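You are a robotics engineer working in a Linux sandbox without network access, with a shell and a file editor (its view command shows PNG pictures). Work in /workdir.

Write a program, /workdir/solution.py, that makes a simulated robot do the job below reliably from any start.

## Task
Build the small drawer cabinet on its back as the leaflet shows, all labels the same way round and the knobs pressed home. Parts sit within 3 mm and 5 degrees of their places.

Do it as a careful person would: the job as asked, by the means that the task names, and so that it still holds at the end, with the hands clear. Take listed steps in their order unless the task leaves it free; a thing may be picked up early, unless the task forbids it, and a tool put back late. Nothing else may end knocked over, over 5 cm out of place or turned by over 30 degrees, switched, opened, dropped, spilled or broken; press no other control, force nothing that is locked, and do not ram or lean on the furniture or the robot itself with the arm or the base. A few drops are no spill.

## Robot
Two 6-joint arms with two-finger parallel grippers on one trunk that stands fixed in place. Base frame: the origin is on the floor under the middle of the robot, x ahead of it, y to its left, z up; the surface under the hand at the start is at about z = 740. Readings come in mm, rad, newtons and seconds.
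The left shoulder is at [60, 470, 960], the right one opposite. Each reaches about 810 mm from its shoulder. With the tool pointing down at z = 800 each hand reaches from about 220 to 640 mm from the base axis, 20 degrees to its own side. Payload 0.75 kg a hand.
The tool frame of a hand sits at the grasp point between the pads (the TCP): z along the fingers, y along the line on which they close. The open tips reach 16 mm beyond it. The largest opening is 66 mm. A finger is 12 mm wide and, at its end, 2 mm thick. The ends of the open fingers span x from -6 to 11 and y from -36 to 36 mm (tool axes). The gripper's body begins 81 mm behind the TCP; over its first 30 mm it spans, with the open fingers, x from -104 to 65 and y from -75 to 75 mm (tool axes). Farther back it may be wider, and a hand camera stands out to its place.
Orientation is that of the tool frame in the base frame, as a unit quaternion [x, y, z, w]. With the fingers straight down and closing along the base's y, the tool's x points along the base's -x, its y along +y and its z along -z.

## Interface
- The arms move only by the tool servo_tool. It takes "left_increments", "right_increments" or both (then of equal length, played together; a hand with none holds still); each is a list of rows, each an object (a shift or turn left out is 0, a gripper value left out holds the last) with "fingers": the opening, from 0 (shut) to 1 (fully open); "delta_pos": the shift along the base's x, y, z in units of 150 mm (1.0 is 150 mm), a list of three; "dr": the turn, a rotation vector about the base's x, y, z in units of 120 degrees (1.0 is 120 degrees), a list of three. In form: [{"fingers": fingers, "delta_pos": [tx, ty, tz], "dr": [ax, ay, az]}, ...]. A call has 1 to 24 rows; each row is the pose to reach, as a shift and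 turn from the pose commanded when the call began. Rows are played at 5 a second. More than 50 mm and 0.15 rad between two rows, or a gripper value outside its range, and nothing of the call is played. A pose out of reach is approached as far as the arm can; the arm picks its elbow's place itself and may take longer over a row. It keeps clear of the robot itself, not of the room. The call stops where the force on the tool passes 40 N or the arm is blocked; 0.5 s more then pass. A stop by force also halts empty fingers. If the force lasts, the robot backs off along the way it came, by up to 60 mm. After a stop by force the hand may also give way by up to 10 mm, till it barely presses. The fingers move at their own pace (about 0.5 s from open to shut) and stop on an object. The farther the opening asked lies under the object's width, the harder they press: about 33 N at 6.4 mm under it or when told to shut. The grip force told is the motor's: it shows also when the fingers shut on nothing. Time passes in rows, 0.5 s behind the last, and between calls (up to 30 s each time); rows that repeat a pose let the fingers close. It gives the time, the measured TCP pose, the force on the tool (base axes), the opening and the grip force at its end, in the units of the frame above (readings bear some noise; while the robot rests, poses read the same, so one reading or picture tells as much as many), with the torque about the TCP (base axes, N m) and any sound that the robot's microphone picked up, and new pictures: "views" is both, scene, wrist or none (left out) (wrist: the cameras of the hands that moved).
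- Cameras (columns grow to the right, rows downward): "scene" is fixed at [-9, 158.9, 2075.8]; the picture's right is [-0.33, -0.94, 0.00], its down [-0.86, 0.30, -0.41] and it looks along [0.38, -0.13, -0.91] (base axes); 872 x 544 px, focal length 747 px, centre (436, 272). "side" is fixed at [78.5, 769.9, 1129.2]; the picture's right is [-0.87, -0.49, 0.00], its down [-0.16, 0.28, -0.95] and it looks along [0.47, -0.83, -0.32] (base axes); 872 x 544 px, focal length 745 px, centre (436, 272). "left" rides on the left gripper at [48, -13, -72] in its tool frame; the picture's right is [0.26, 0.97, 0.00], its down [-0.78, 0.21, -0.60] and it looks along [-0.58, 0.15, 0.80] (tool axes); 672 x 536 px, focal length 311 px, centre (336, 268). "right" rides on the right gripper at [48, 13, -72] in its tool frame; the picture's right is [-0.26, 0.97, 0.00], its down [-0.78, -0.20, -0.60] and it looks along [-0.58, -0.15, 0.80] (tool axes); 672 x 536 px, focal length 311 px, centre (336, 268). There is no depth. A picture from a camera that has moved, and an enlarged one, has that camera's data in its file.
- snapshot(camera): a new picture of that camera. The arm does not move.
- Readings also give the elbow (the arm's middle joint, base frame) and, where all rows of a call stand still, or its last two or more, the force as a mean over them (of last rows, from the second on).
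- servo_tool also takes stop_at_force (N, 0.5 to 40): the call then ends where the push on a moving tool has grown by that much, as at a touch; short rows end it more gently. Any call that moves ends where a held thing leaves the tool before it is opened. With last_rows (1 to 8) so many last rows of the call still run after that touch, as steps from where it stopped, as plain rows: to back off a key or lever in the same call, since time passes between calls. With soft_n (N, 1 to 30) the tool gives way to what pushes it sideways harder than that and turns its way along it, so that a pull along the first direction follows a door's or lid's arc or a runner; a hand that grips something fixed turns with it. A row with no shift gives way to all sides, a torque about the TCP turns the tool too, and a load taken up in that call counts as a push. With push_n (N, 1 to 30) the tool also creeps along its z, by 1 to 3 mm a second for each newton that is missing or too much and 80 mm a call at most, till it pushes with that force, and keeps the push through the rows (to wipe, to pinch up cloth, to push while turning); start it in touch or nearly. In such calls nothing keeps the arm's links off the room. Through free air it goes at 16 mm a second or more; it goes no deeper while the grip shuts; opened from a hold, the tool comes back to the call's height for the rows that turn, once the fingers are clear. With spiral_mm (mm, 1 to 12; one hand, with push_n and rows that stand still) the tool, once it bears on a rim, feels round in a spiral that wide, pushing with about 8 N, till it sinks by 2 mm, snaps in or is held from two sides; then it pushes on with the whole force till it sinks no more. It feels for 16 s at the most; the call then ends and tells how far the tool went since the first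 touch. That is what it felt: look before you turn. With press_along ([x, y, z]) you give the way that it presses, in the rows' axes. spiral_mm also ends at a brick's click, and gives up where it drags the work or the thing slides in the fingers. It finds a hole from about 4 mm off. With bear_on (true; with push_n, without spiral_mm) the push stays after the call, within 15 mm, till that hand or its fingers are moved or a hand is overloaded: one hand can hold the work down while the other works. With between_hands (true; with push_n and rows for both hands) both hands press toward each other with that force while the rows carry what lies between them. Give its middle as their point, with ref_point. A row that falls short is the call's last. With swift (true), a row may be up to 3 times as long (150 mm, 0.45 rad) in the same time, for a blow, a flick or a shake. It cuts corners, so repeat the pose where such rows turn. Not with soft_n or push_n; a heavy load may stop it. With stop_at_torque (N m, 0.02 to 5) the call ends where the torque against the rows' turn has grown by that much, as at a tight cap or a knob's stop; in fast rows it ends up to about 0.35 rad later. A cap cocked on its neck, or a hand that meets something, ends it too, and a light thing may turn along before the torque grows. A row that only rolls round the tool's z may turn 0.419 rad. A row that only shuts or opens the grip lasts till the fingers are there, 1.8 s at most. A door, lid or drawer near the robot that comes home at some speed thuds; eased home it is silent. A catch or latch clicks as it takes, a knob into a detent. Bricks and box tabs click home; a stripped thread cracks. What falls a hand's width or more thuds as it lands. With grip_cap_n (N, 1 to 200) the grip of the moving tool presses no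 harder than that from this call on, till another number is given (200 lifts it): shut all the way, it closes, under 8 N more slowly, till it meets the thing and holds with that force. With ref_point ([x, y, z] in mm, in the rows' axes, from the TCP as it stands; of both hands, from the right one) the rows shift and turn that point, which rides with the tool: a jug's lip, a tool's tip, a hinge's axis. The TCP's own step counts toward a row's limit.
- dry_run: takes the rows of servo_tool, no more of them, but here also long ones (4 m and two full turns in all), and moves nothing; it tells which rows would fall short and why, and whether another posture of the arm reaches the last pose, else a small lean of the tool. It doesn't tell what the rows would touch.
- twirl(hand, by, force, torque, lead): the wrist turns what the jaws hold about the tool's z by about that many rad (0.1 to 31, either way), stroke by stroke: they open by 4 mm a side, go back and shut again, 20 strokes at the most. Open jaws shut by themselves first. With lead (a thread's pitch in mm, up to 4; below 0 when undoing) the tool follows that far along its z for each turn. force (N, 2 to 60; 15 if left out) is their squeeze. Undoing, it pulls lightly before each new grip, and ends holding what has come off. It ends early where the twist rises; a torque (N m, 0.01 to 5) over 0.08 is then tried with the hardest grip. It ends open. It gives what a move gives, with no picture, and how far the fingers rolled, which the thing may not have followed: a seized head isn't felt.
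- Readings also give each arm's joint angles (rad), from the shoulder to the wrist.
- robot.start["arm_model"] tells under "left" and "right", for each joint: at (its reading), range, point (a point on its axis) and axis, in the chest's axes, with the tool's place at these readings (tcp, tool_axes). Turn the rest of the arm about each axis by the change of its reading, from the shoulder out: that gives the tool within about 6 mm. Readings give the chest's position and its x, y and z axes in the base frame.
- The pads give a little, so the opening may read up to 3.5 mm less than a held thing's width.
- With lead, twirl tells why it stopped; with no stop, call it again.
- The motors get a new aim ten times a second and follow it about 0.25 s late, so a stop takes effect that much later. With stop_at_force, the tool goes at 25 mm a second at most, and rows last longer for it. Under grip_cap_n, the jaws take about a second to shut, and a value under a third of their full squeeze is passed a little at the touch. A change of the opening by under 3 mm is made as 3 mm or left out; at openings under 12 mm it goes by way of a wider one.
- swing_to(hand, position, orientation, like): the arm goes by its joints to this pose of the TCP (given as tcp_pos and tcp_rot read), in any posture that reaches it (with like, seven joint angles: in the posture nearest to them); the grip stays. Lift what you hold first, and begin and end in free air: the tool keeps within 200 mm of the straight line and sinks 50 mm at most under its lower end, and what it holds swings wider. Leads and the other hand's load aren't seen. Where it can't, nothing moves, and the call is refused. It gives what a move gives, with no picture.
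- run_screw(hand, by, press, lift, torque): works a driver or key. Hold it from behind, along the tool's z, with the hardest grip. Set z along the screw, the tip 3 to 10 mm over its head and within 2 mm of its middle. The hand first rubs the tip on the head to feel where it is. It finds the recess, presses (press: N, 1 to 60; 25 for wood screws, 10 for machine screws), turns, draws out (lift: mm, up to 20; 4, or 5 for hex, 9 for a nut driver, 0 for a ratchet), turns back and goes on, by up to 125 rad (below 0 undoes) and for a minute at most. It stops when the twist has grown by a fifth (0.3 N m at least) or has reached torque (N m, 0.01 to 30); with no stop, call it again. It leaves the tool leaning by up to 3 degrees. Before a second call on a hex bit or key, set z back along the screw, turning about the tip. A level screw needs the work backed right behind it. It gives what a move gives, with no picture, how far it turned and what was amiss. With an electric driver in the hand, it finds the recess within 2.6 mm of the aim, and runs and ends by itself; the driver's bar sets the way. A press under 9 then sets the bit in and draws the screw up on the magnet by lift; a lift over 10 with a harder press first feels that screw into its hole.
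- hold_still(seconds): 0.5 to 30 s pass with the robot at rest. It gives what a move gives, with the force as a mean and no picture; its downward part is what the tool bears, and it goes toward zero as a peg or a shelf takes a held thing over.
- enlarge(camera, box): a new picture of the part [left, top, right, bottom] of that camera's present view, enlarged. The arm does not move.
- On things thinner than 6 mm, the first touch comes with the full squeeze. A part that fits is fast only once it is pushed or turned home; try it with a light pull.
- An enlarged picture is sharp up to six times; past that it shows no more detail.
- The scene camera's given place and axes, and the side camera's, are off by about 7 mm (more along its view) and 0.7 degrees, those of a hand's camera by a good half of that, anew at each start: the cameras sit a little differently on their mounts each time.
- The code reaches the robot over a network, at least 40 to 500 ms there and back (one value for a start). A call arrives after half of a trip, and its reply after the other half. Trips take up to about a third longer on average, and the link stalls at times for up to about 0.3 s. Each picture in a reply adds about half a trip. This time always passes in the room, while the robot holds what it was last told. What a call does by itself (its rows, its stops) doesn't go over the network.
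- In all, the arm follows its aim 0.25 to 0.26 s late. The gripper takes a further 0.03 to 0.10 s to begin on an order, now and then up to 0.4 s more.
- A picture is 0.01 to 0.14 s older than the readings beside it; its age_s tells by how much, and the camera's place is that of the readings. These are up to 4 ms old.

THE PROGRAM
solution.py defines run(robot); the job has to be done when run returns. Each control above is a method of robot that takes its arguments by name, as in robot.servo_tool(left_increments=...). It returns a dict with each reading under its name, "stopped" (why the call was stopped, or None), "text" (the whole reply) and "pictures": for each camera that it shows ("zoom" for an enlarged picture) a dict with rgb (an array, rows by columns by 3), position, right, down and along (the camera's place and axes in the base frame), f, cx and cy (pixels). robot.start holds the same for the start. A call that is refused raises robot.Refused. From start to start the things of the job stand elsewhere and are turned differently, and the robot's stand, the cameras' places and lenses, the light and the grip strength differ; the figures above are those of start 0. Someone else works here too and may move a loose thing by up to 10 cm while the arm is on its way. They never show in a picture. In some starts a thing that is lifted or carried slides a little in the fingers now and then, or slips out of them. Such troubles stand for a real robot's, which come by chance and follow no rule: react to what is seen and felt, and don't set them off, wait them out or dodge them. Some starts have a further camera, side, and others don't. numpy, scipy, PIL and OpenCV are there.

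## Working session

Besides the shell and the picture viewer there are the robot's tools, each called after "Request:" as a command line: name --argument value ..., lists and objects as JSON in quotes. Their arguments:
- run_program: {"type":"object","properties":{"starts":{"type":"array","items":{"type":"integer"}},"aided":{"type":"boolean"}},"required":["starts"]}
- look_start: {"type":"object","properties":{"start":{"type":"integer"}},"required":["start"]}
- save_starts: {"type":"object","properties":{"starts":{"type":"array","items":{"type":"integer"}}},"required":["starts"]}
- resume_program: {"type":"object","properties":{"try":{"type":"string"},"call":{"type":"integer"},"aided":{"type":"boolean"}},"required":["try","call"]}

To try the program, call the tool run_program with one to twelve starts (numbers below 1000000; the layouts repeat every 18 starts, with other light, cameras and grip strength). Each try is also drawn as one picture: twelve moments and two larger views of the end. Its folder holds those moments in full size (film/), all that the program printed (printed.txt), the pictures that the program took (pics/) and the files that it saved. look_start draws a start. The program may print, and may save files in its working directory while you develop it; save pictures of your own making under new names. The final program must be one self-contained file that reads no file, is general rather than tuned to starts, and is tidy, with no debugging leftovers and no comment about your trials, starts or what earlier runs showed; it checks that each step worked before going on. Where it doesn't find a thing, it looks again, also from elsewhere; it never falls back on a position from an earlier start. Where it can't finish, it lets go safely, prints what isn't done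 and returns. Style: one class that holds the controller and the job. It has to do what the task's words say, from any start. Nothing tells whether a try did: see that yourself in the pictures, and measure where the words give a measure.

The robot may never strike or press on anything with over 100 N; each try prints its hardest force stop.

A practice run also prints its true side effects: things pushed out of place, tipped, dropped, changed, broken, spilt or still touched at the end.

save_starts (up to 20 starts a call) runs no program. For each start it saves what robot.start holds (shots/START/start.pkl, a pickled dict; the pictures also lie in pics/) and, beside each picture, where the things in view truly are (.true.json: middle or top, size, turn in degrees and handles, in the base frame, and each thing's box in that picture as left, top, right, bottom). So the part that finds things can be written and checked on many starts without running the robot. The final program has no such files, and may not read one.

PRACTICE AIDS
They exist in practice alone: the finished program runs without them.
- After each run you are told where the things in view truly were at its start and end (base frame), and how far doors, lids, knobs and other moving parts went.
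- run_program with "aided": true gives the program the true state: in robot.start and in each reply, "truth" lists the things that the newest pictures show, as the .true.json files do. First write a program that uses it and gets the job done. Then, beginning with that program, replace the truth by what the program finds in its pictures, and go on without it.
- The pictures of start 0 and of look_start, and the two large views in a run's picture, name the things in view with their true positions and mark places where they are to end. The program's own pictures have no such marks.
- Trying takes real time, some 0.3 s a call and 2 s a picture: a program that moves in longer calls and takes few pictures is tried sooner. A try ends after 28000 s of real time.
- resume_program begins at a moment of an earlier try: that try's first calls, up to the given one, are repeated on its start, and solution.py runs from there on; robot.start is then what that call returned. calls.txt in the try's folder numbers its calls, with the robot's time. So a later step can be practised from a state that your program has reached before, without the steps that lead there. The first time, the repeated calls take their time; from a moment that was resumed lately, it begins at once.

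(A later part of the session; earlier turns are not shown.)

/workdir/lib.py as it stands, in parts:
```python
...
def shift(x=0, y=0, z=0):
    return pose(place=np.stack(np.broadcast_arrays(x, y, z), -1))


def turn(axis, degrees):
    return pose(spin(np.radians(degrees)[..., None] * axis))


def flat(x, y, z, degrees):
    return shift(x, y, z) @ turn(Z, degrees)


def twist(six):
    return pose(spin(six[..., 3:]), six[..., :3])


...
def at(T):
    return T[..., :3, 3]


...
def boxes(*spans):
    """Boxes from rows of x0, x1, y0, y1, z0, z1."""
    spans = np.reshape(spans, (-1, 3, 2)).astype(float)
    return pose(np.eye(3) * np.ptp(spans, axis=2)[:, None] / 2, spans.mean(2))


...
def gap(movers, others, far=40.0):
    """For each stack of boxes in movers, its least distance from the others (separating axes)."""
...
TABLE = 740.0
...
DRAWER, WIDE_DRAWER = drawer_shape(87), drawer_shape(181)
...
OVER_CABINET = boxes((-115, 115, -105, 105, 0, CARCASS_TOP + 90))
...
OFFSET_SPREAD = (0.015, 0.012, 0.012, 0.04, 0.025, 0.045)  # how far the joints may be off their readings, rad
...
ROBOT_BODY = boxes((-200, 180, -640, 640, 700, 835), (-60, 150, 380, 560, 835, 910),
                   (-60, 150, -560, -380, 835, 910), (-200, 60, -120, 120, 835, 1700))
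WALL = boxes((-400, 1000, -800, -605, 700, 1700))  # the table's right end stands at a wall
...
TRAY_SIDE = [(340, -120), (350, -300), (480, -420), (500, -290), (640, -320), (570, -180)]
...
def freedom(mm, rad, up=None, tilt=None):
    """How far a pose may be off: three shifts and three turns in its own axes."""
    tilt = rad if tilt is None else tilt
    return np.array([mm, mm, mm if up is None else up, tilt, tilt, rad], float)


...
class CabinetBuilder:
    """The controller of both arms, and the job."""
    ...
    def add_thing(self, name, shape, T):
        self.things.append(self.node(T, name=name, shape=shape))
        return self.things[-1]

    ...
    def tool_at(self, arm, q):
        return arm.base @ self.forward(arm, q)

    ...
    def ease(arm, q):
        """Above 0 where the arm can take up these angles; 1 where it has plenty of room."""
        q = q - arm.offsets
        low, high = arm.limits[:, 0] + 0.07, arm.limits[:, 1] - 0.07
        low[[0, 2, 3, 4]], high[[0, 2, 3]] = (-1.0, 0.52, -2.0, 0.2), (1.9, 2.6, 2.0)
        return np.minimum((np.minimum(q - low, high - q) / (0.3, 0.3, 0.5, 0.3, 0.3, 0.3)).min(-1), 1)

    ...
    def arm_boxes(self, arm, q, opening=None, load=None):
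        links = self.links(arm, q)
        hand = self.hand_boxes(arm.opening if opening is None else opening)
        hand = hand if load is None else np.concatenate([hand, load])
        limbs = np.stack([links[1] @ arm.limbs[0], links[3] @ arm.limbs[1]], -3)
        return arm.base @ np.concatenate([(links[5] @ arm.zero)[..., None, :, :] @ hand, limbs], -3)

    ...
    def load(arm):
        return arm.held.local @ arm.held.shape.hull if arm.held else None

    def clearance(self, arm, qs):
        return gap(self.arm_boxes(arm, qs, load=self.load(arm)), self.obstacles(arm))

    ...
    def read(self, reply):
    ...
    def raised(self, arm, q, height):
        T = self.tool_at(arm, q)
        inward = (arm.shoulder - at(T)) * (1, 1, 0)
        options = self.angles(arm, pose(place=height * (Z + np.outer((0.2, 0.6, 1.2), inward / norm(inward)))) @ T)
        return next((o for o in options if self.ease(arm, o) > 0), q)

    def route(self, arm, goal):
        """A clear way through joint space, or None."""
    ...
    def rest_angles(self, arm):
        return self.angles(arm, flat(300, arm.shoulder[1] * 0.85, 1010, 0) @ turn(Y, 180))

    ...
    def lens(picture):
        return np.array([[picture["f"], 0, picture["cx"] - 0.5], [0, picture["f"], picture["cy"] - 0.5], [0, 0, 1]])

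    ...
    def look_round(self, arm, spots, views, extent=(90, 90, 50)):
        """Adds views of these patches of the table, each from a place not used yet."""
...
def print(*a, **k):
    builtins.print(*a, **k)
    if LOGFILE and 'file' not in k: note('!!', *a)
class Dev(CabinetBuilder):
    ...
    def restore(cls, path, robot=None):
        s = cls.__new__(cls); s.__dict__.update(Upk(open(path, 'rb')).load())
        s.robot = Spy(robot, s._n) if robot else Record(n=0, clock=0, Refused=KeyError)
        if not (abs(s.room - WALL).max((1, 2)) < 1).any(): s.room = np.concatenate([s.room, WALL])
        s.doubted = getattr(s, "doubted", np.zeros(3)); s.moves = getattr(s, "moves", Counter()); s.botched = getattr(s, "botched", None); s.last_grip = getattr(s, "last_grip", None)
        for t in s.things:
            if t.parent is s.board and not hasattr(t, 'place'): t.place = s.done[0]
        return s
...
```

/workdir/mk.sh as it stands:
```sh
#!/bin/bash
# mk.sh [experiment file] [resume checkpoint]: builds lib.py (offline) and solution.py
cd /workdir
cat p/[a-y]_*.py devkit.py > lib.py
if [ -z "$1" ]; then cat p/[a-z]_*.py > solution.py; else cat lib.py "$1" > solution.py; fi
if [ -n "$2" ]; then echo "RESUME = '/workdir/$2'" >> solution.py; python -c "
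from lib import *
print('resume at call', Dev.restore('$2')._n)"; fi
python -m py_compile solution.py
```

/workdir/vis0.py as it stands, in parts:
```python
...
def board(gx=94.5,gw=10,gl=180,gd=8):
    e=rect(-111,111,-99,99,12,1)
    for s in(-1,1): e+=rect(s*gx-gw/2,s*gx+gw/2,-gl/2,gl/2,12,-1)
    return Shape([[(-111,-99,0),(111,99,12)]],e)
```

```bash
cd /workdir && cat p/f_hand.py; cat devkit.py
```

```text
    # ------------------------------------------------------------------------ taking hold

    def access(self, arm, thing, grips, poses=None, gone=(), more=NO_BOXES):
        """For each grip, the arm's ease and the hand's room in taking the thing up, where it is or at these poses."""
        tools = grips.takes
        starts = (self.world(thing) if poses is None else poses[:, None]) @ tools
        back, others = shift(z=-APPROACH), np.concatenate([self.obstacles(skip=[thing, *gone]), more])
        qs = self.angles(arm, np.array([starts, starts @ back, shift(z=0 if thing is self.board else 40) @ starts]))
        ease, hand = self.ease_along(arm, np.moveaxis(qs, 0, -2)), self.hand_boxes(grips.opening)
        own = np.minimum(gap(tools[:, None] @ (PALM if thing is self.board else hand), thing.shape.solid),
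                         gap((tools @ back)[:, None] @ self.hand_boxes(FULL_OPENING), thing.shape.hull) - 2)
        room = np.where(ease > 0, own, 0)
        for boxes_of in (lambda some: self.arm_boxes(arm, qs[0][some], grips.opening),
                         lambda some: (starts[some] @ shift(z=-25))[:, None] @ hand,
                         lambda some: grown(self.arm_boxes(arm, qs[1][some], FULL_OPENING), 2)):
            some = room > 1.5
            if some.any():
                room[some] = np.minimum(room[some], gap(boxes_of(some), others, 8.0))
        return np.where(room > 1.5, ease, -1), room

    def plan_grip(self, arm, thing, grips, ways, costs=0.0):
        """The best grip for taking the thing through one of these lists of poses, or None."""
        ease, room = np.ones((2, 1)) if thing is arm.held else self.access(arm, thing, grips)
        usable, others = np.nonzero(ease > 0)[0], self.obstacles(skip=[thing])
        if not len(usable) or not len(ways):
            return None

        def postures(ways, grip_poses):
            tools = ways @ grip_poses
            return self.angles(arm, np.concatenate([tools, tools[..., -1:, :, :] @ shift(z=-RETREAT)], -3))
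        ways = np.asarray(ways)
        on_the_way = [self.ease_along(arm, postures(ways, T)) for T in grips.holds[usable]]
        ease = np.minimum(ease[usable], np.transpose(on_the_way))
        merit = (np.where(ease > 0, 2 * np.minimum(ease, 0.6) + 0.3 * ease, -np.inf) - np.reshape(costs, (-1, 1))
                 + 0.1 * room[usable] - grips.cost[usable])
        best = Record(merit=-np.inf)
        for batch in np.array_split(np.argsort(-merit, None), merit.size // 40 + 1)[:150]:
            w, g = np.unravel_index(batch, merit.shape)
            if merit[w[0], g[0]] <= best.merit:
                break
            qs = postures(ways[w], grips.holds[usable[g], None])
            shut, opened = self.arm_boxes(arm, qs[:, :-1], grips.width), self.arm_boxes(arm, qs[:, -2:], grips.opening)
            room = gap(np.concatenate([shut, opened], 1), others, 8.0)
            values = np.where(room > 1.5, merit[w, g] + 0.1 * (room - 8), -np.inf)
            k = values.argmax()
            if values[k] > best.merit:
                best = Record(**vars(grips), arm=arm, thing=thing, hold=grips.holds[usable[g[k]]],
                              take=grips.takes[usable[g[k]]], way=w[k], merit=values[k], ease=ease[w[k], g[k]])
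        return best if best.merit > -np.inf else None

    @staticmethod
    def as_held(arm):
        """The one grip that the hand has on its load."""
        T = inv(arm.held.local)[None]
        return Record(holds=T, takes=T, cost=np.zeros(1), width=arm.grip.width, opening=arm.grip.opening)

    @staticmethod
    def best_of(plans):
        return max((plan for plan in plans if plan), key=lambda plan: plan.merit, default=None)

    def refit(self, arm, thing):
        """Corrects a loose thing's pose from the hand that is about to take it. Tells whether it is there."""
        before = thing.local
        if thing.shape is KNOB and tilt(before) < 8:
            view = self.shoot(arm)
            thing.local, thing.match = self.fit_knob([view], [self.paleness(view, thing)], before)
        else:
            view = self.shoot(arm, corners(KNOB, before, 2) if thing.shape is KNOB else None)
            self.best_fit([view], thing, [(before, freedom(3, 0.01, 2, 0.005), NEAR),
                                          (before, freedom(6, 0.02, 2, 0.005), WIDE)], 0.75)
        if thing.match < 0.6:
            thing.local = before
        return thing.match >= 0.6

    def take(self, grip):
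        arm, thing, self.last_grip = grip.arm, grip.thing, grip
        arm.fingers, grip.origin = FULL_OPENING, thing.local
        self.travel(arm, self.angles(arm, self.world(thing) @ grip.take @ shift(z=-APPROACH)))
        if not self.refit(arm, thing):
            # What a new search has found at the same spot is there, though this view shows it badly.
            before, self.doubted = self.doubted, at(thing.local)
            if norm(before - self.doubted) > 5:
                raise Setback(f"the {thing.name} is not where it was")
        grip.origin, T = thing.local, thing.local @ grip.take
        near = T @ shift(z=-grip.near)
        self.glide(arm, near, fingers=grip.opening)
        self.settle(arm, near, tolerance=grip.tolerance)
        self.glide(arm, shift(z=-grip.sink) @ T, stride=4, free=False)
        if norm(at(arm.tool.local) - at(T)) > 4 + grip.sink:
            raise Setback(f"the fingers do not get round the {thing.name}")
        miss = twist(untwist(inv(arm.tool.local) @ T) * (1, 0, 1, 0, 1, 0))
        arm.grip = grip
        self.set_fingers(arm, 0)
        if not self.grips_it(arm):
            raise Setback(f"the fingers missed the {thing.name}")
        arm.held, thing.parent, thing.local = thing, arm.tool, miss @ inv(grip.hold)

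    @staticmethod
    def grips_it(arm):
        return max(arm.grip.width - 4.5, 1.5) < arm.opening < arm.grip.width + 3

    def carry(self, arm, *poses, **options):
        """Moves the held thing along straight lines through these poses."""
        return self.glide(arm, *(T @ inv(arm.held.local) for T in poses), **options)

    def displace(self, arm, vector, **options):
        """Shifts the tool by this much, or as far as the arm reaches."""
        poses = pose(place=np.linspace(0, vector, 9)) @ arm.tool.local
        ease = self.ease(arm, self.angles(arm, poses))
        reached = np.cumprod(ease > min(ease[0] - 0.02, -0.1)).sum()
        self.glide(arm, poses[reached - 1], **options)

    def lift(self, arm, height, **options):
        self.displace(arm, height * Z, **options)

    def lift_clear(self, arm, height, **options):
        """Lifts the load by this much, and further while it is still among other things."""
        self.lift(arm, height, **options)
        for _ in range(3):
            if gap(self.world(arm.held) @ arm.held.shape.hull[None], self.obstacles(arm))[0] < 2:
                self.lift(arm, 25, **options)

    def draw_back(self, arm, **options):
        self.displace(arm, -RETREAT * arm.tool.local[:3, 2], **options)

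    def let_go(self, arm, parent=None):
        self.attach(arm.held, parent)
        arm.held = None
        self.set_fingers(arm, arm.grip.opening - 1)
        self.draw_back(arm)

    def bring(self, arm, T):
        """Carries the held thing through free air to this pose, arriving from above."""
        goals = self.angles(arm, shift(z=np.array([15, 8, 0])) @ T @ inv(arm.held.local))
        self.travel(arm, next((q for q in goals if self.ease(arm, q) > 0), goals[-1]))
        self.carry(arm, T, stride=3)

    # ------------------------------------------------------------------------ measuring at the cabinet

    def cabinet(self):
        return [t for t in self.things if self.rides_on(t, self.board) and t.shape is not KNOB]

    def find_cabinet(self, view):
        """Corrects the board's pose from a view, as that hand's camera has it."""
        before = self.board.local
        for rounds, mm in (NEAR, 3), (WIDE, 10):
            self.board.local = before
            self.fit([view], self.cabinet(), [(self.board, freedom(mm, mm / 300, 1, 0.002))], rounds)
            if sum(t.shown * (t.match - 0.6) for t in self.cabinet()) >= 0:
                return
        self.board.local = before
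        raise Setback("the cabinet is not where it was")

    def views_of(self, arm, points, count, **options):
        """Views of these points from directions that differ, each placed against the cabinet, and their close-ups."""
        centre, views, close_ups = points.mean(0), [], []

        def cost(qs, cameras):
            ways = (at(cameras) - centre) / norm(at(cameras) - centre)[:, None]
            alike = [ways @ (at(v.local) - centre) / norm(at(v.local) - centre) for v in views]
            return 0.2 * abs(qs - arm.q).sum(1) + 6 * np.max(alike + [np.full(len(qs), 0.6)], 0)
        for _ in range(count):
            view = (self.look(arm, points, azimuths=range(0, 360, 20), cost=cost, **options)
                    or self.look(arm, points, cost=cost, share=0.3))
            if view:
                views.append(view)
                close_ups.append(self.shoot(arm, points))
                self.attach(close_ups[-1], view)
                self.fit([view], self.cabinet(), [(view, freedom(3, 0.008))])
        return views, close_ups

    def fit_held(self, views, thing):
        """Corrects the held thing's pose in the fingers, where it may have slid."""
        self.best_fit(views, thing, [(thing.local, freedom(2, 0.012), NEAR),
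                                     (thing.local, np.array([6, 1, 6, 0.015, 0.08, 0.015]), WIDE)], 0.85)

    def watch(self, arm, place, way):
        """Measures the held part against the cabinet, and tells the frame that its way counts from."""
        thing, view = arm.held, self.shoot(arm)
        self.find_cabinet(view)
        if thing.shape is KNOB:
            return self.watch_knob(arm, view, self.named(place.drawer))
        if thing.shape.kind == "drawer":
            self.fit_held([view], thing)
        else:
            self.watch_panel(arm, view, self.board.local @ way.home @ shift(z=9 if thing.shape is SIDE else 89))
        return self.board.local

    def watch_panel(self, arm, view, target):
        """A hand's own camera sees a thin part edge on, so the other hand's camera helps."""
        thing = arm.held
        rim = np.array([(x, y, 0) for x in np.linspace(-1, 1, 7) for y in (-1, 1)]) * (thing.shape.size / 2 + 1.5)
        points = np.concatenate([apply(self.world(thing), np.concatenate([rim, rim + Z * 40])), apply(target, rim)])
        views, close_ups = self.views_of(self.other(arm), points, 2, elevations=(20, 30, 40, 50),
                                         distances=(200, 240, 290), share=0.4)
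        self.fit_held(views or [view], thing)
        self.fit(views + close_ups, [thing] + self.cabinet(),
                 [(thing, freedom(2, 0.008))] + [(v, freedom(1, 0.003)) for v in views], FINE)

    def watch_knob(self, arm, view, drawer):
        """Close-ups from both hands, each placed against the drawer's label and hole, tell where the peg is."""
        knob, front = arm.held, self.node(np.eye(4), drawer, shape=FRONT)
        own = self.shoot(arm, np.vstack([apply(self.world(front), FRONT.points), corners(KNOB, self.world(knob))]))
        self.fit([view, own], [drawer, front], [(drawer, freedom(1.5, 0.005, 1.5, 0.003))], WIDE)
        peg = apply(self.world(knob), CUBE * (7, 7, 4) + 4 * Z)
        points = np.vstack([peg, apply(self.world(front), FRONT.points[::12] + Z)])
        _, close_ups = self.views_of(self.other(arm), points, 2, elevations=(25, 35, 45), distances=(150, 190, 240),
                                     share=0.6)
        for close_up in close_ups:
            self.fit([close_up], [drawer, front], [(close_up, freedom(1.5, 0.004))], WIDE)
        rolled = knob.local @ shift(z=19) @ turn(Y, np.array([0, 15, -15, 30, -30, 45, -45])) @ shift(z=-19)
        self.best_fit([own] + close_ups, knob, [(T, freedom(2.5, 0.05), WIDE) for T in rolled], 0.75)
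        self.fit([own] + close_ups, [knob, front], [(node, freedom(1, 0.003)) for node in [drawer] + close_ups]
                 + [(knob, freedom(1, 0.02))])
        return self.world(drawer) @ inv(drawer.home)

    def misplacement(self, views, thing):
        """Measures a part in the cabinet, and tells how far its top corners are from its place."""
        starts = [(thing.home, np.array([1.5, 1, 3, 0.004, 0.02, 0.006]), NEAR)]
        if thing.shape is not KNOB:
            starts += [(shift(z=z) @ thing.home, np.array([2, 2, 6, 0.03, 0.05, 0.01]), WIDE) for z in (8, 22)]
        self.best_fit(views, thing, starts, 0.7)
        if thing.match < 0.5:
            return np.inf
        return norm(corners(thing.shape, thing.local) - corners(thing.shape, thing.home))[1::2].max()

    def inspect(self, arm, thing, at_hand=True):
        """How far a part is from its place: as the hand that just left it sees it, and in doubt from two more sides."""
        arm.fingers = FULL_OPENING
        if at_hand:
            self.lift(arm, 40)
            view = self.shoot(arm)
            self.fit([view], [t for t in self.cabinet() if t is not thing], [(view, freedom(3, 0.008))])
            miss = self.misplacement([view], thing)
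            if miss < 2.5:
                return miss
            thing.local = thing.home if miss > 30 else thing.local
        top = corners(thing.shape, self.world(thing))[1::2] + 6 * Z
        views, close_ups = self.views_of(arm, top, 2, elevations=(35, 45, 55), distances=(200, 250), share=0.7)
        return self.misplacement(views + close_ups, thing)

    # ------------------------------------------------------------------------ fitting parts in

    def lower_onto(self, arm, T):
        """Comes down the last bit through free air, exactly over this pose."""
        T = shift(z=-6) @ T
        self.carry(arm, T, stride=3)
        self.settle(arm, T @ inv(arm.held.local), height=3)

    def lead_in(self, arm, place, way, board):
        """Leads the held part in, corner first. Tells whether it went down all the way."""
        thing, poses, corner = arm.held, board @ way.poses, way.corner
        forces = place.steps[:, 5:] * (*np.sign(corner[:2]), -1) @ (board @ way.home)[:3, :3].T
        aims = self.loaded(arm, poses @ inv(thing.local), apply(poses, corner)[:, 0], forces)
        self.lower_onto(arm, poses[0])
        for T, aim, leeway in zip(poses[1:], aims[1:], place.leeway[1:]):
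            self.glide(arm, aim, stride=4 if norm(at(T) - at(self.world(thing))) > 30 else 2, free=False)
            if (apply(self.world(thing), corner) - apply(T, corner))[0, 2] > leeway:
                return False
        miss = at(self.world(thing)) - at(poses[-1])
        return miss[2] < 4.5 and (thing.shape is not KNOB or norm(miss[:2]) < 7)

    def latch_in(self, arm, way, board):
        """Swings the held panel into its housings and lowers it. Tells whether it went down all the way."""
< truncated lines 266-304 >
...         self.botched = thing.place
            raise Setback(f"the {thing.name} does not sit in its place")
        thing.local = thing.home
        self.done.append(thing.place)

    def poise(self, spot, attempt):
        """Brings shut fingertips over this spot of the cabinet, as flat on as an arm can.

        A later attempt may take the other arm. Tells the arm, and the tool's pose on the spot.
        """
        point, options = apply(self.board.local, spot)[0], []
        way, lean, roll = grid(range(0, 360, 30), (0, 3, 6, 10, 15, 22, 30), range(0, 360, 20))
        tools = on_tips(flat(*point, way) @ turn(Y, lean) @ turn(Z, roll) @ turn(X, 180))
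        for arm in self.arms:
            qs = self.angles(arm, shift(z=np.array([[0], [35]])) @ tools)
            bend = abs(self.angles(arm, self.loaded(arm, tools, point, -5 * Z)) - qs[0]).sum(1)
            ease = self.ease_along(arm, np.moveaxis(qs, 0, -2))
            costs = lean / 12 + 5 * bend + 0.05 * abs(qs[0] - arm.q).sum(1) - 2 * np.minimum(ease, 0.3)
            if ease.max() > 0:
                k = np.where(ease > 0, costs, np.inf).argmin()
                options.append((costs[k], arm, tools[k]))
        if not options:
            raise Setback("no hand reaches there to press")
        _, arm, T = sorted(options, key=lambda option: option[0])[attempt // 2 % len(options)]
        arm.fingers = FULL_OPENING
        self.travel(arm, self.angles(arm, shift(z=35) @ T))
        self.find_cabinet(self.shoot(arm))
        T = pose(place=apply(self.board.local, spot)[0] - point) @ T
        self.set_fingers(arm, 0)
        self.glide(arm, shift(z=9) @ T, stride=3)
        self.settle(arm, shift(z=9) @ T, TIP * Z[None], height=4.5)
        return arm, T

    def press(self, spot, goal, forces, attempt):
        """Presses on a spot of the cabinet and draws it toward the goal, ever harder, until something snaps in or the
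        fingers slip. Tells the arm."""
        arm, T = self.poise(spot, attempt)
        way = self.board.local[:3, :3] @ (goal - spot)
        try:
            for k, force in enumerate(forces):
                aim = pose(place=way if k else way * Z) @ T
                self.glide(arm, self.loaded(arm, aim, apply(self.board.local, goal)[0], -force * Z),
                           stride=2 if force < 3 else 3, free=False)
                miss = at(arm.tool.local) - at(aim)
                if self.snapped or norm(miss * (1, 1, miss[2] < 0)) > 7:
                    break
        except Setback as setback:
            print(f"In pressing, {setback}.")
        self.glide(arm, shift(z=12) @ arm.tool.local, stride=5, free=False)
        self.lift(arm, 30)
        return arm

    def press_down(self, arm, thing, at_hand):
        """Presses on the higher end of a part that stands proud of its place. Tells whether it sits there."""
        miss, self.snapped = self.inspect(arm, thing, at_hand), False
        ends = np.outer((-0.3, 0, 0.3), X) * thing.shape.size[0] + (0, 0, thing.shape.size[2])
        for attempt in range(2):
            rises = (apply(thing.local, ends) - apply(thing.home, ends))[:, 2]
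            if not 2.8 < miss < 30 or rises.max() < 1.5:
                break
            spot = apply(thing.local, ends[rises.argmax()])[0]
            arm = self.press(spot, spot - rises.max() * Z, (1, 5, 10), attempt)
            thing.local = thing.home
            miss = self.inspect(arm, thing)
        return miss < 3.5

    def press_home(self, knob):
        """Presses on the knob's head until it snaps in. Tells whether it did."""
        for attempt in range(0 if self.snapped else 4):
            head = apply(knob.home, 24 * Z)[0]
            arm = self.press(head, head, (2, 8, 13, 17, 21, 25, 29, 33), attempt)
            if self.snapped or self.inspect(arm, knob) > 5:
                break
            knob.local = knob.home
        return self.snapped


# ============================================================================ DEV ONLY
import pickle, time, os, traceback, glob
np.set_printoptions(precision=2, suppress=True, linewidth=200)
LOGFILE = None
def note(*a):
    if LOGFILE:
        with open(LOGFILE, 'a') as f: print(*a, file=f)
    else: print(*a, flush=True)
class Spy:
    def __init__(s, robot, n=0):
        s.r, s.start, s.Refused, s.n, s.log, s.truth, s.clock = robot, robot.start, robot.Refused, n, [], {}, 0
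        s.note(robot.start)
    def note(s, r):
        s.clock = r.get('clock', s.clock)
        if r.get('truth'): s.truth = r['truth']
    def __getattr__(s, name):
        def call(**kw):
            try: r = getattr(s.r, name)(**kw)
            except s.Refused as e: note(f'[{s.n}] REFUSED', name, str(e)[:200]); s.log.append(dict(n=s.n, name=name, refused=str(e), pics={})); raise
            s.n += 1; s.note(r)
            s.log.append(dict(n=s.n, name=name, r={k: v for k, v in r.items() if k not in ('pictures', 'arm_model')},
                              pics={c: {k: v for k, v in p.items() if k != 'rgb'} for c, p in r.get('pictures', {}).items()}))
            if r.get('stopped'): note(f'[{s.n}] STOPPED', r['stopped'])
            for line in r['text'].split('\n'):
                if line.strip() and line.split(':')[0] not in r and 'picture' not in line and 'truth' not in line and not r.get('stopped'): note(f'[{s.n}] text:', line[:200])
            return r
        return call
def strip(v):
    d = dict(vars(v)); d.pop('smooth', None); d['rgb'] = cv2.imencode('.png', d['rgb'])[1]; d['local'] = d['local'] if d['parent'] is None else d['parent'].local @ d['local']; d['parent'] = None; return d
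def unstrip(d):
    v = Record(**d); v.rgb = cv2.imdecode(d['rgb'], 1); v.smooth = cv2.GaussianBlur(v.rgb.astype(np.float32), (0, 0), 0.7); return v
def montage(name, ims, nc=2, sc=1.0):
    ims = [cv2.resize(i, None, fx=sc, fy=sc, interpolation=cv2.INTER_AREA) if sc != 1 else i for i in ims]
    h = max(i.shape[0] for i in ims); w = max(i.shape[1] for i in ims); W = np.zeros((h * ((len(ims) + nc - 1) // nc), w * nc, 3), np.uint8)
    for k, i in enumerate(ims): W[(k // nc) * h:(k // nc) * h + i.shape[0], (k % nc) * w:(k % nc) * w + i.shape[1]] = i
    cv2.imwrite(name, W[..., ::-1])
SHAPES = {k: v for k, v in list(globals().items()) if isinstance(v, Record) and hasattr(v, 'hull')}
class Pk(pickle.Pickler):
    def persistent_id(s, o):
        for k, v in SHAPES.items():
            if o is v: return ('shape', k)
        for k, v in enumerate(PLACES):
            if o is v: return ('place', k)
    def reducer_override(s, o):
        return NotImplemented
class Upk(pickle.Unpickler):
    def persistent_load(s, p): return (SHAPES if p[0] == 'shape' else PLACES)[p[1]]
import builtins
def print(*a, **k):
    builtins.print(*a, **k)
    if LOGFILE and 'file' not in k: note('!!', *a)
class Dev(CabinetBuilder):
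    def say(s, *a): note(f'[{s.robot.n} t={s.robot.clock:.0f}]', *a)
    def play(s, arm, path, *a, **k):
        q0=arm.q; r=CabinetBuilder.play(s, arm, path, *a, **k)
        if s.robot.log: s.robot.log[-1]['m']=dict(arm=arm.name,sent=arm.sent,read=arm.q-arm.offsets,q0=q0-arm.offsets,slack=arm.slack,aim=arm.aim-arm.offsets,held=bool(arm.held))
        return r
    def checkpoint(s, name, **extra):
        d = {k: v for k, v in vars(s).items() if k != 'robot'}; d['_n'] = s.robot.n; d['_x'] = extra; d['_truth'] = s.robot.truth
        with open(f'ck_{name}.pkl', 'wb') as f: Pk(f).dump(d)
    @classmethod
    def restore(cls, path, robot=None):
        s = cls.__new__(cls); s.__dict__.update(Upk(open(path, 'rb')).load())
        s.robot = Spy(robot, s._n) if robot else Record(n=0, clock=0, Refused=KeyError)
        if not (abs(s.room - WALL).max((1, 2)) < 1).any(): s.room = np.concatenate([s.room, WALL])
        s.doubted = getattr(s, "doubted", np.zeros(3)); s.moves = getattr(s, "moves", Counter()); s.botched = getattr(s, "botched", None); s.last_grip = getattr(s, "last_grip", None)
        for t in s.things:
            if t.parent is s.board and not hasattr(t, 'place'): t.place = s.done[0]
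        return s
    def draw(s, view, things=None, scale=1, screens=False):
        im = cv2.resize(view.rgb, None, fx=scale, fy=scale, interpolation=cv2.INTER_CUBIC)
        things = s.things if things is None else things
        solid = np.concatenate([s.world(t, view) @ t.shape.solid for t in list(s.things) + list(things)] + [view.screens])
        for t in things:
            e = s.edge_samples(view, t, solid, 3)
            if e:
                ok = (abs(e.place[:, 3]) < 1.3) & (e.weight[:, 3] > 0)
                for p, o in zip(s.project(view.lens, s.world(view), e.points), ok):
                    cv2.circle(im, tuple(int(((c + .5) * scale - .5) * 16) for c in p), 14, (255, 0, 255) if o else (0, 255, 255), -1, cv2.LINE_AA, 4)
        if screens:
            for box in apply(inv(s.world(view)) @ view.screens, CUBE):
                if box[:, 2].min() > 3:
                    p = box @ view.lens.T; cv2.polylines(im, [cv2.convexHull((p[:, :2] / p[:, 2:] * scale).astype(np.int32))], True, (255, 128, 0), 1)
        return im
D6 = np.array([1, 1, 1, 57.3, 57.3, 57.3])
def six(A, B): return (untwist(inv(A) @ B) * D6).round(1)
class Full(Dev):
    """The job with a log line for each step and a checkpoint before each."""
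    HOOK = None
    def ck(s, name):
        if not s.HOOK: s.checkpoint(f'{s.robot.n:04d}'); s.say('CK', name)
    def calibrate(s):
        if hasattr(s.right, 'table_hue'): return True
        Dev.calibrate(s); s.say('calibrated', len(s.sightings), [a.tips_sighting is not None for a in s.arms], at(s.board.local).round(), heading(s.board.local[:3, 0]).round()); s.ck('cal'); return True
    def survey(s):
        if s.table_edge is None: Dev.survey(s); s.tell()
        return True
    def survey_loose(s): Dev.survey_loose(s); s.tell()
    def tell(s): s.say('loose:', *[f"{t.name[:3]}({t.local[0,3]:.0f},{t.local[1,3]:.0f},{t.local[2,2]:.1f})" for t in s.loose('drawer', 'knob')])
    def place_board(s):
        if s.done: return True
        s.ck('board'); r = Dev.place_board(s); s.say('board', r, at(s.board.local).round(), heading(s.board.local[:3, 0]).round(), 'site', at(s.site).round(), heading(s.site[:3, 0]).round()); return r
    def mount_one(s, places):
        if not all(any(p is q for q in s.done) for p in places) and not any(a.held for a in s.arms): s.ck(f'{len(s.done)} done')
        return Dev.mount_one(s, places)
    def take(s, g):
        T = s.world(g.thing); s.say('take', g.thing.name, g.arm.name, f'merit {g.merit:.1f} lean {np.degrees(np.arccos(np.clip(-(T @ g.take)[2, 2], -1, 1))):.0f}', at(T).round(), 'for', at(g.place.ways[g.way].home).round() if hasattr(g, 'place') else '-')
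        try: Dev.take(s, g)
        finally: s.say('  taken: open', g.arm.opening, 'moved', six(T, s.world(g.thing)))
    def refit(s, view, t):
        T = t.local; r = Dev.refit(s, view, t); s.say('  refit', t.shape.kind, r, round(t.match, 2), six(T, t.local)); return r
    def examine_knob(s, T):
        r = Dev.examine_knob(s, T); k = s.things[-1]; s.say('  knob?', at(T).round(), r, *([at(k.local).round(), 'tilt', tilt(k.local).round(), 'heading', heading(k.local[:3, 2]).round()] if r else [])); return r
    def set_down(s, arm, T): s.say('set down', at(T).round(), T[:3, 2]); Dev.set_down(s, arm, T)
    def watch(s, arm, *a):
        b, t = s.board.local, arm.held.local; r = Dev.watch(s, arm, *a)
        s.say('  watch: board', six(b, s.board.local), 'held', six(t, arm.held.local), round(arm.held.match, 2), arm.held.shown); return r
    def lead_in(s, arm, place, way, board):
        r = Dev.lead_in(s, arm, place, way, board); s.say('  lead_in', r, six(board @ way.home, s.world(arm.held))); return r
    def latch_in(s, arm, way, board):
        r = Dev.latch_in(s, arm, way, board); s.say('  latch_in', r, six(board @ way.home, s.world(arm.held))); return r
    def misplacement(s, views, t):
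        r = Dev.misplacement(s, views, t); s.say('  misplaced', round(r, 1), round(t.match, 2), t.shown, six(t.home, t.local)); return r
    def press_home(s, knob):
        r = Dev.press_home(s, knob); s.say('  press', s.snapped); return r
    def recover(s, n): s.ck('RECOVER'); Dev.recover(s, n)
    def find_panel(s, g):
        try: Dev.find_panel(s, g)
        finally: s.say('  find_panel', round(g.thing.match, 2), at(g.thing.local).round(), tilt(g.thing.local).round())
    def poise(s, spot, k):
        b = s.board.local; arm, T = Dev.poise(s, spot, k); s.say('  pressing', at(T).round(), arm.name, 'lean', (180 - tilt(T)).round(), 'board', six(b, s.board.local)); return arm, T
    def press(s, spot, goal, *a): s.say('  press from', spot.round(1), 'to', goal.round(1)); return Dev.press(s, spot, goal, *a)
    def check_cabinet(s): s.ck('check'); return Dev.check_cabinet(s)
PLACES = CARCASS + CELLS + HOLES
class Replay:
    """Plays the replies of an earlier try back."""
    class Refused(Exception): pass
    def __init__(s, folder, n):
        log = pickle.load(open(folder + '/log.pkl', 'rb')); files = sorted(glob.glob(folder + '/pics/*.png'), key=lambda f: int(os.path.basename(f).split('_')[0]))
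        for e in log[::-1]:
            for c in list(e['pics'])[::-1]: e['pics'][c]['file'] = files.pop()
        s.log, s.start = [e for e in log if e['n'] > n or e['n'] == n and 'refused' in e], {}
    def __getattr__(s, name):
        def call(**kw):
            if not s.log: raise EOFError
            e = s.log.pop(0); assert e['name'] == name, (e['n'], e['name'], name)
            if 'refused' in e: raise s.Refused(e['refused'])
            return dict(e['r'], pictures={c: dict(p, rgb=cv2.imread(p['file'])[..., ::-1].copy()) for c, p in e['pics'].items()})
        return call
def replay(folder, n, cls=None):
    d = (cls or Full).restore(f'{folder}/ck_{n:04d}.pkl', Replay(folder, n)); d.HOOK = True; return d
def views_from(folder, d, a, b, name=None):
    """The views of calls a..b of a try, with d's calibration."""
    out, last, keep = [], None, d.robot
    for e in Replay(folder, 0).log:
        if 'refused' in e: continue
        if 'left_tcp_pos' in e['r']: last = e['r']
        for c, p in e['pics'].items():
            if a <= e['n'] <= b:
                d.read(last); pic = dict(p, rgb=cv2.imread(p['file'])[..., ::-1].copy())
                arm = min(d.arms, key=lambda x: norm(at(x.tool.local) - p['position']))
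                d.robot = Record(snapshot=lambda camera: dict(pictures={camera: pic})); v = d.shoot(arm); v.n = e['n']
                if name in (None, arm.name): out.append(v)
    d.robot = keep
    return out
def run(robot):
    global LOGFILE
    LOGFILE = 'log.txt'
    d = Full.restore(RESUME, robot) if RESUME else Full(Spy(robot))
    try: experiment(d)
    except Exception: traceback.print_exc(limit=-3); d.say('FAILED'); d.checkpoint('fail')
    print('done', len(d.done), 'of 17; calls', d.robot.n, 'cpu', round(time.process_time()))
    pickle.dump(d.robot.log, open('log.pkl', 'wb'))
RESUME = None
```

```bash
cd /workdir && cat > solution.py <<'EOF'
import pickle
def run(robot):
    s = robot.start
    pickle.dump({k: v for k, v in s.items()}, open('state.pkl', 'wb'))
    print({k: v for k, v in s.items() if k.startswith('right')})
EOF
ls runs/066_start103/pics | tail -5; ls runs/066_start103/film
```

```text
544_right.png
545_zoom.json
545_zoom.png
547_right.json
547_right.png
00_0s.png
01_38s.png
02_81s.png
03_138s.png
04_198s.png
05_321s.png
06_456s.png
07_627s.png
08_873s.png
09_1022s.png
10_1194s.png
11_1371s.png
```

Request:
resume_program --try "066_start103" --call 500 --aided true

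```text
start 103: the program ran to its end; ended at 1371 s after 0 calls; force stops 0; side effects: none; picture: runs/067_start103/film.png
truly, at the start (base frame, mm): grooved back board middle [532.0, 3.0, 746.0], turned 8.0 degrees; housed side panel middle [489.0, 348.0, 796.0], turned -1.0 degrees; housed side panel middle [486.0, 204.0, 796.0], turned -1.0 degrees; slotted panel middle [487.0, 240.0, 792.0], turned -1.0 degrees; short upright middle [488.0, 312.0, 792.0], turned -1.0 degrees; plain panel middle [490.0, 384.0, 792.0], turned -1.0 degrees; plain panel middle [488.0, 276.0, 792.0], turned -1.0 degrees; plain panel middle [486.0, 168.0, 792.0], turned -1.0 degrees; red drawer box middle [665.0, -344.0, 763.0], turned -88.0 degrees; yellow drawer box middle [378.0, -95.0, 763.0], turned -180.0 degrees; green drawer box middle [424.0, -295.0, 796.0], turned 0.0 degrees; blue drawer box middle [545.0, -248.0, 796.0], turned 17.0 degrees; wide drawer box middle [485.0, -380.0, 796.0], turned 0.0 degrees; wooden knob middle [332.0, -195.0, 758.0], turned 90.0 degrees; wooden knob middle [332.0, -245.0, 758.0], turned 90.0 degrees; wooden knob middle [332.0, -295.0, 758.0], turned 90.0 degrees
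truly, at the end (base frame, mm): grooved back board middle [352.0, 32.0, 746.0], turned 78.0 degrees; housed side panel middle [371.0, 125.0, 792.0], turned 168.0 degrees; housed side panel middle [333.0, -62.0, 792.0], turned -11.0 degrees; slotted panel middle [378.0, 27.0, 796.0], turned -102.0 degrees; short upright middle [378.0, 27.0, 796.0], turned -12.0 degrees; plain panel middle [431.0, 15.0, 796.0], turned 78.0 degrees; plain panel middle [325.0, 37.0, 796.0], turned 78.0 degrees; plain panel middle [273.0, 47.0, 796.0], turned 78.0 degrees; red drawer box middle [665.0, -387.0, 783.0], turned 159.0 degrees; yellow drawer box middle [395.0, -26.0, 796.0], turned -102.0 degrees; green drawer box middle [361.0, 78.0, 796.0], turned -102.0 degrees; blue drawer box middle [342.0, -15.0, 796.0], turned -102.0 degrees; wide drawer box middle [300.0, 43.0, 796.0], turned -102.0 degrees; wooden knob middle [332.0, -195.0, 758.0], turned 90.0 degrees; wooden knob middle [332.0, -245.0, 758.0], turned 90.0 degrees; wooden knob middle [332.0, -295.0, 758.0], turned 90.0 degrees
{'right_tcp_pos': [661.2, -453.9, 863.4], 'right_tcp_rot': [0.859, -0.484, 0.017, -0.165], 'right_contact_force': [0.8, 0.2, -4.8], 'right_torque': [0.04, -0.15, -0.08], 'right_opening': 0.0, 'right_finger_force': 23.7, 'right_joint angles': [-0.065, 0.881, 0.0, 0.867, 0.298, 1.229, -2.26], 'right_elbow': [328.9, -487.0, 1105.0], "right joints allow a turn about the tool's z of": [5.236, -0.698]}
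```

```bash
cd /workdir && ./mk.sh && ls runs/067_start103 && cat > t/stuck.py <<'EOF'
from lib import *
s = pickle.load(open('runs/067_start103/state.pkl','rb'))
d = Dev.restore(sorted(glob.glob('runs/062_start31/ck_*.pkl'))[3])
for a in d.arms: a.offsets=np.zeros(6); a.base=np.eye(4); a.held=None
d.read(s)
arm=d.right
print(at(arm.tool.local), arm.q, d.ease(arm, arm.q), [t.name for t in d.things])
d.things=[t for t in d.things if t.name in('tray','leaflet','rack')]
d.add_thing('red drawer', DRAWER, flat(665,-344,TABLE,-88)@shift(z=23.5)@turn(X,-90)@shift(z=-44))
d.unexplored=boxes((180, 1000, -900, 900, TABLE, TABLE + 125))
bx=d.arm_boxes(arm, arm.q[None])
for name,o in [('body',ROBOT_BODY),('wall',WALL),('unex',d.unexplored)]: print(name, gap(bx,o))
for h in (25,60,110,170):
    q=d.raised(arm,arm.q,h); print(h, at(d.tool_at(arm,q)), d.ease(arm,q), d.clearance(arm,q[None]), gap(d.arm_boxes(arm,q[None]),WALL))
r=d.route(arm,d.rest_angles(arm)); print('route to rest', None if r is None else len(r))
EOF
PYTHONPATH=. python t/stuck.py
```

```text
calls.txt
film
film.png
printed.txt
solution.py
state.pklTraceback (most recent call last):
  File "/workdir/t/stuck.py", line 1, in <module>
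    from lib import *
  File "/workdir/lib.py", line 10, in <module>
    import cv2
ModuleNotFoundError: No module named 'cv2'
```

```bash
cd /workdir && echo "PP=$PYTHONPATH"; cat t/lg.py | head -5; head -3 t/sim.py; PYTHONPATH=.:$PYTHONPATH python t/stuck.py
```

```text
import sys,pickle,numpy as np
np.set_printoptions(precision=1,suppress=True,linewidth=200)
run,a,b=sys.argv[1],int(sys.argv[2]),int(sys.argv[3]); last={}
for e in pickle.load(open(f'/workdir/runs/{run}/log.pkl','rb')):
    r=e.get('r',{}); ch=[]
import sys; sys.path.insert(0,'/workdir')
from tr import *
def tb(d):
[ 661.2 -453.9  863.4] [-0.07  0.88  0.86  0.3   1.23 -2.26] 0.6885687310997439 ['board', 'rack', 'plain panel', 'side', 'slotted panel', 'plain panel', 'upright', 'side', 'plain panel', 'leaflet', 'tray', 'blue drawer', 'red drawer', 'green drawer', 'yellow drawer', 'wide drawer', 'knob', 'knob', 'knob', 'knob', 'knob']
body [40.]
wall [40.]
unex [-19.31]
25 [ 656.2  -454.03  888.4 ] 0.6950326486072984 [5.69] [40.]
60 [ 649.2  -454.22  923.4 ] 0.665533253538428 [40.] [40.]
110 [ 639.21 -454.48  973.4 ] 0.5388032704083545 [40.] [40.]
170 [ 627.21 -454.79 1033.4 ] 0.20250703679720772 [40.] [40.]
route to rest 19
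```

```bash
cd /workdir && cat >> t/stuck.py <<'EOF'
d.travel=lambda *a: None; d.shoot=lambda arm: Record(local=arm.tool.local); d.park=lambda a: False
for o in (0, 20, 66):
    arm.opening=o
    print('opening', o, 'views', len(d.look_round(arm, TRAY_SIDE, [])))
EOF
python t/stuck.py | tail -3; grep -n "fingers" p/*.py | grep -v '"""' | cut -c1-170; sed -n 262,310p p/f_hand.py
```

```text
opening 0 views 6
opening 20 views 6
opening 66 views 6
p/b_kit.py:200:PINCH = 12.0  # how far beyond the TCP the fingers pinch
p/b_kit.py:208:    It may come canted crosswise by some degrees; the part then tips into line as the fingers shut.
p/c_arm.py:56:                     sag=np.zeros(6), slack=np.zeros(6), in_step=False, fingers=FULL_OPENING, tips_sighting=None)
p/c_arm.py:181:    def play(self, arm, path, fingers=None, limit=45.0, **options):
p/c_arm.py:192:        if fingers is not None:
p/c_arm.py:193:            arm.fingers = float(np.clip(fingers, 0, FULL_OPENING))
p/c_arm.py:198:            increments = [dict(delta_pos=s.tolist(), dr=t.tolist(), fingers=arm.fingers / FULL_OPENING)
p/c_arm.py:318:    def set_fingers(self, arm, opening, **options):
p/c_arm.py:319:        return self.play(arm, [arm.aim] * 3, fingers=opening, **options)
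p/f_hand.py:78:        arm.fingers, grip.origin = FULL_OPENING, thing.local
p/f_hand.py:87:        self.glide(arm, near, fingers=grip.opening)
p/f_hand.py:91:            raise Setback(f"the fingers do not get round the {thing.name}")
p/f_hand.py:94:        self.set_fingers(arm, 0)
p/f_hand.py:96:            raise Setback(f"the fingers missed the {thing.name}")
p/f_hand.py:130:        self.set_fingers(arm, arm.grip.opening - 1)
p/f_hand.py:230:        arm.fingers = FULL_OPENING
p/f_hand.py:328:        arm.fingers = FULL_OPENING
p/f_hand.py:332:        self.set_fingers(arm, 0)
p/g_job.py:193:        arm.fingers = 0
p/g_job.py:199:        arm.fingers = FULL_OPENING
p/g_job.py:220:        path, arm.fingers = paths[np.where(usable, merit, -np.inf).argmax()], FULL_OPENING
p/g_job.py:225:        self.set_fingers(arm, 0)
p/g_job.py:231:        arm.fingers = FULL_OPENING
p/g_job.py:307:        arm.fingers = FULL_OPENING
p/g_job.py:407:        arm.fingers, sides = FULL_OPENING, [t for t in parts if t.shape is SIDE]
p/g_job.py:438:            self.set_fingers(arm, max(arm.opening, arm.grip.opening if arm.grip else 0))
p/g_job.py:440:        arm.fingers = 0 if arm.held else FULL_OPENING
        return miss[2] < 4.5 and (thing.shape is not KNOB or norm(miss[:2]) < 7)

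    def latch_in(self, arm, way, board):
        """Swings the held panel into its housings and lowers it. Tells whether it went down all the way."""
        poses, low = board @ way.poses, board @ way.home @ ROCKING
        self.lower_onto(arm, poses[0])
        stages = poses[1:2], poses[2:5], poses[5:-1], low[:1], low[1:], poses[-1:]
        for stage, stride in zip(stages, (3, 2, 0.5, 4, 0.5, 2)):
            self.carry(arm, *stage, stride=stride, free=False)
            if (at(self.world(arm.held)) - at(stage[-1]))[2] > 5:
                return False
        return True

    def insert(self, arm, place, chosen_way):
        """Puts the held part into its place. Each attempt is measured anew, and takes a way that suits the grip."""
        thing, self.snapped, self.botched = arm.held, False, None
        costs = place.costs + 0.7 * (np.arange(len(place.ways)) != chosen_way)
        for attempt in range(6):
            ways = self.board.local @ np.array([way.poses for way in place.ways])
            plan = self.plan_grip(arm, thing, self.as_held(arm), ways, costs)
            chosen_way = plan.way if plan else chosen_way
            way, costs[chosen_way] = place.ways[chosen_way], costs[chosen_way] + 0.3
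            self.bring(arm, ways[chosen_way, 0])
            measured = self.watch(arm, place, way)
            ease = self.ease_along(arm, self.angles(arm, measured @ way.poses @ inv(thing.local)))
            if thing.match < 0.5 or ease < -0.12:
                continue
            board = measured @ shift(*self.random.normal(size=2) * 0.4 * max(attempt - 1, 0))
            self.lift(arm, 8, stride=3)
            if self.latch_in(arm, way, board) if "panel" in thing.name else self.lead_in(arm, place, way, board):
                break
            self.lift(arm, (at(board @ way.poses[0]) - at(self.world(thing)))[2], stride=4, free=False)
        else:
            raise Setback(f"the {thing.name} does not go in")
        thing.place, thing.home = place, inv(self.board.local) @ measured @ way.home
        self.let_go(arm, self.board)
        thing.local = thing.home
        self.secure(arm, thing)

    def secure(self, arm, thing, at_hand=True):
        """Sees to it that a part that was let go at its place sits there."""
        if not (self.press_home(thing) if thing.shape is KNOB else self.press_down(arm, thing, at_hand)):
            self.botched = thing.place
            raise Setback(f"the {thing.name} does not sit in its place")
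        thing.local = thing.home
        self.done.append(thing.place)

    def poise(self, spot, attempt):
        """Brings shut fingertips over this spot of the cabinet, as flat on as an arm can.
```

```bash
cd /workdir && grep -n "CK" runs/062_start31/log.txt | tail -12; ls runs/064_start31; cat > t/stuck2.py <<'EOF'
from lib import *
s = pickle.load(open('runs/067_start103/state.pkl','rb'))
ck = sorted(glob.glob('runs/064_start31/ck_*.pkl'))[0]
rng=np.random.default_rng(1)
for trial in range(12):
    d = Dev.restore(ck)
    arm=d.right
    arm.offsets=rng.normal(size=6)*OFFSET_SPREAD*1.3
    arm.mount=arm.told_mount@twist(rng.normal(size=6)*freedom(2.5,0.005,5))
    d.read(s)
    d.unexplored=np.concatenate([boxes((180, 1000, -900, 900, TABLE, TABLE + 125)), d.board.local@OVER_CABINET])
    d.travel=lambda *a: None; d.shoot=lambda arm: Record(local=arm.tool.local); d.park=lambda a: False
    out=[]
    for o in (0,66):
        arm.opening=o
        out.append(len(d.look_round(arm, TRAY_SIDE, [])))
    print(len(d.done), at(arm.tool.local).round(), d.clearance(arm,arm.q[None]).round(), out, at(arm.mount).round(1))
EOF
python t/stuck2.py
```

```text
99:[472 t=1217] CK 10 done
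107:[501 t=1277] CK 11 done
109:[501 t=1277] CK RECOVER
111:[521 t=1305] CK 11 done
113:[521 t=1305] CK RECOVER
115:[541 t=1342] CK 11 done
117:[541 t=1342] CK RECOVER
119:[561 t=1373] CK 11 done
121:[561 t=1373] CK RECOVER
123:[581 t=1404] CK 11 done
125:[581 t=1404] CK RECOVER
127:[601 t=1439] CK 11 done
calls.txt
ck_0501.pkl
ck_0531.pkl
ck_0544.pkl
ck_0559.pkl
ck_0584.pkl
ck_0624.pkl
ck_0668.pkl
ck_0707.pkl
ck_0749.pkl
ck_0789.pkl
film
film.png
log.pkl
log.txt
pics
printed.txt
solution.py
11 [ 653. -466.  855.] [-35.] [6, 6] [ 46.2  10.8 -70.9]
11 [ 665. -462.  874.] [-20.] [6, 6] [ 49.   11.  -71.1]
11 [ 663. -495.  885.] [-8.] [6, 6] [ 49.9  18.7 -71.4]
11 [ 672. -466.  885.] [-10.] [6, 6] [ 50.2  13.1 -70.5]
11 [ 654. -459.  856.] [-36.] [6, 6] [ 46.9  14.7 -66.3]
11 [ 663. -469.  868.] [-24.] [6, 6] [ 51.2  14.2 -79.3]
11 [ 664. -461.  863.] [-31.] [6, 6] [ 46.7  12.1 -67.8]
11 [ 660. -448.  865.] [-28.] [6, 6] [ 47.3  14.8 -72.3]
11 [ 672. -459.  877.] [-17.] [6, 6] [ 43.3  11.1 -67.6]
11 [ 665. -437.  874.] [-20.] [6, 6] [ 50.   13.3 -74.4]
11 [ 657. -434.  895.] [1.] [6, 6] [ 50.1  10.  -75.8]
11 [ 664. -472.  865.] [-27.] [6, 6] [ 53.4  14.2 -74.2]
```

Request:
save_starts --starts '[103]'

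```text
shots/103: start.pkl, pics/000_scene.true.json, pics/000_right.true.json, pics/000_left.true.json, pics/000_side.true.json
```

```bash
cd /workdir && cat > t/stuck3.py <<'EOF'
from lib import *
s = pickle.load(open('runs/067_start103/state.pkl','rb'))
st = pickle.load(open('shots/103/start.pkl','rb'))
own = CabinetBuilder(Record(start=st)).right
d = Dev.restore(sorted(glob.glob('runs/064_start31/ck_*.pkl'))[0])
arm=d.right
print('mount 31', at(arm.told_mount), arm.told_mount[:3,2], arm.lens[0,0]); print('mount 103', at(own.told_mount), own.told_mount[:3,2], own.lens[0,0])
arm.mount=arm.told_mount=own.told_mount; arm.lens=own.lens; arm.frame=own.frame
d.read(s)
d.unexplored=np.concatenate([boxes((180, 1000, -900, 900, TABLE, TABLE + 125)), d.board.local@OVER_CABINET])
d.travel=lambda *a: None; d.shoot=lambda arm: Record(local=arm.tool.local); d.park=lambda a: False
for o in (0,10,20,30,66):
    arm.opening=arm.fingers=o
    print(o, len(d.look_round(arm, TRAY_SIDE, [])))
EOF
python t/stuck3.py
```

```text
mount 31 [ 48.04  12.72 -71.53] [-0.58 -0.15  0.8 ] 310.6
mount 103 [ 48.49  12.68 -71.55] [-0.58 -0.15  0.8 ] 310.6
0 6
10 6
20 6
30 6
66 6
```

```bash
cd /workdir && cat x/full.py && ./mk.sh x/full.py
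```

```text
def experiment(d):
    d.build()
```

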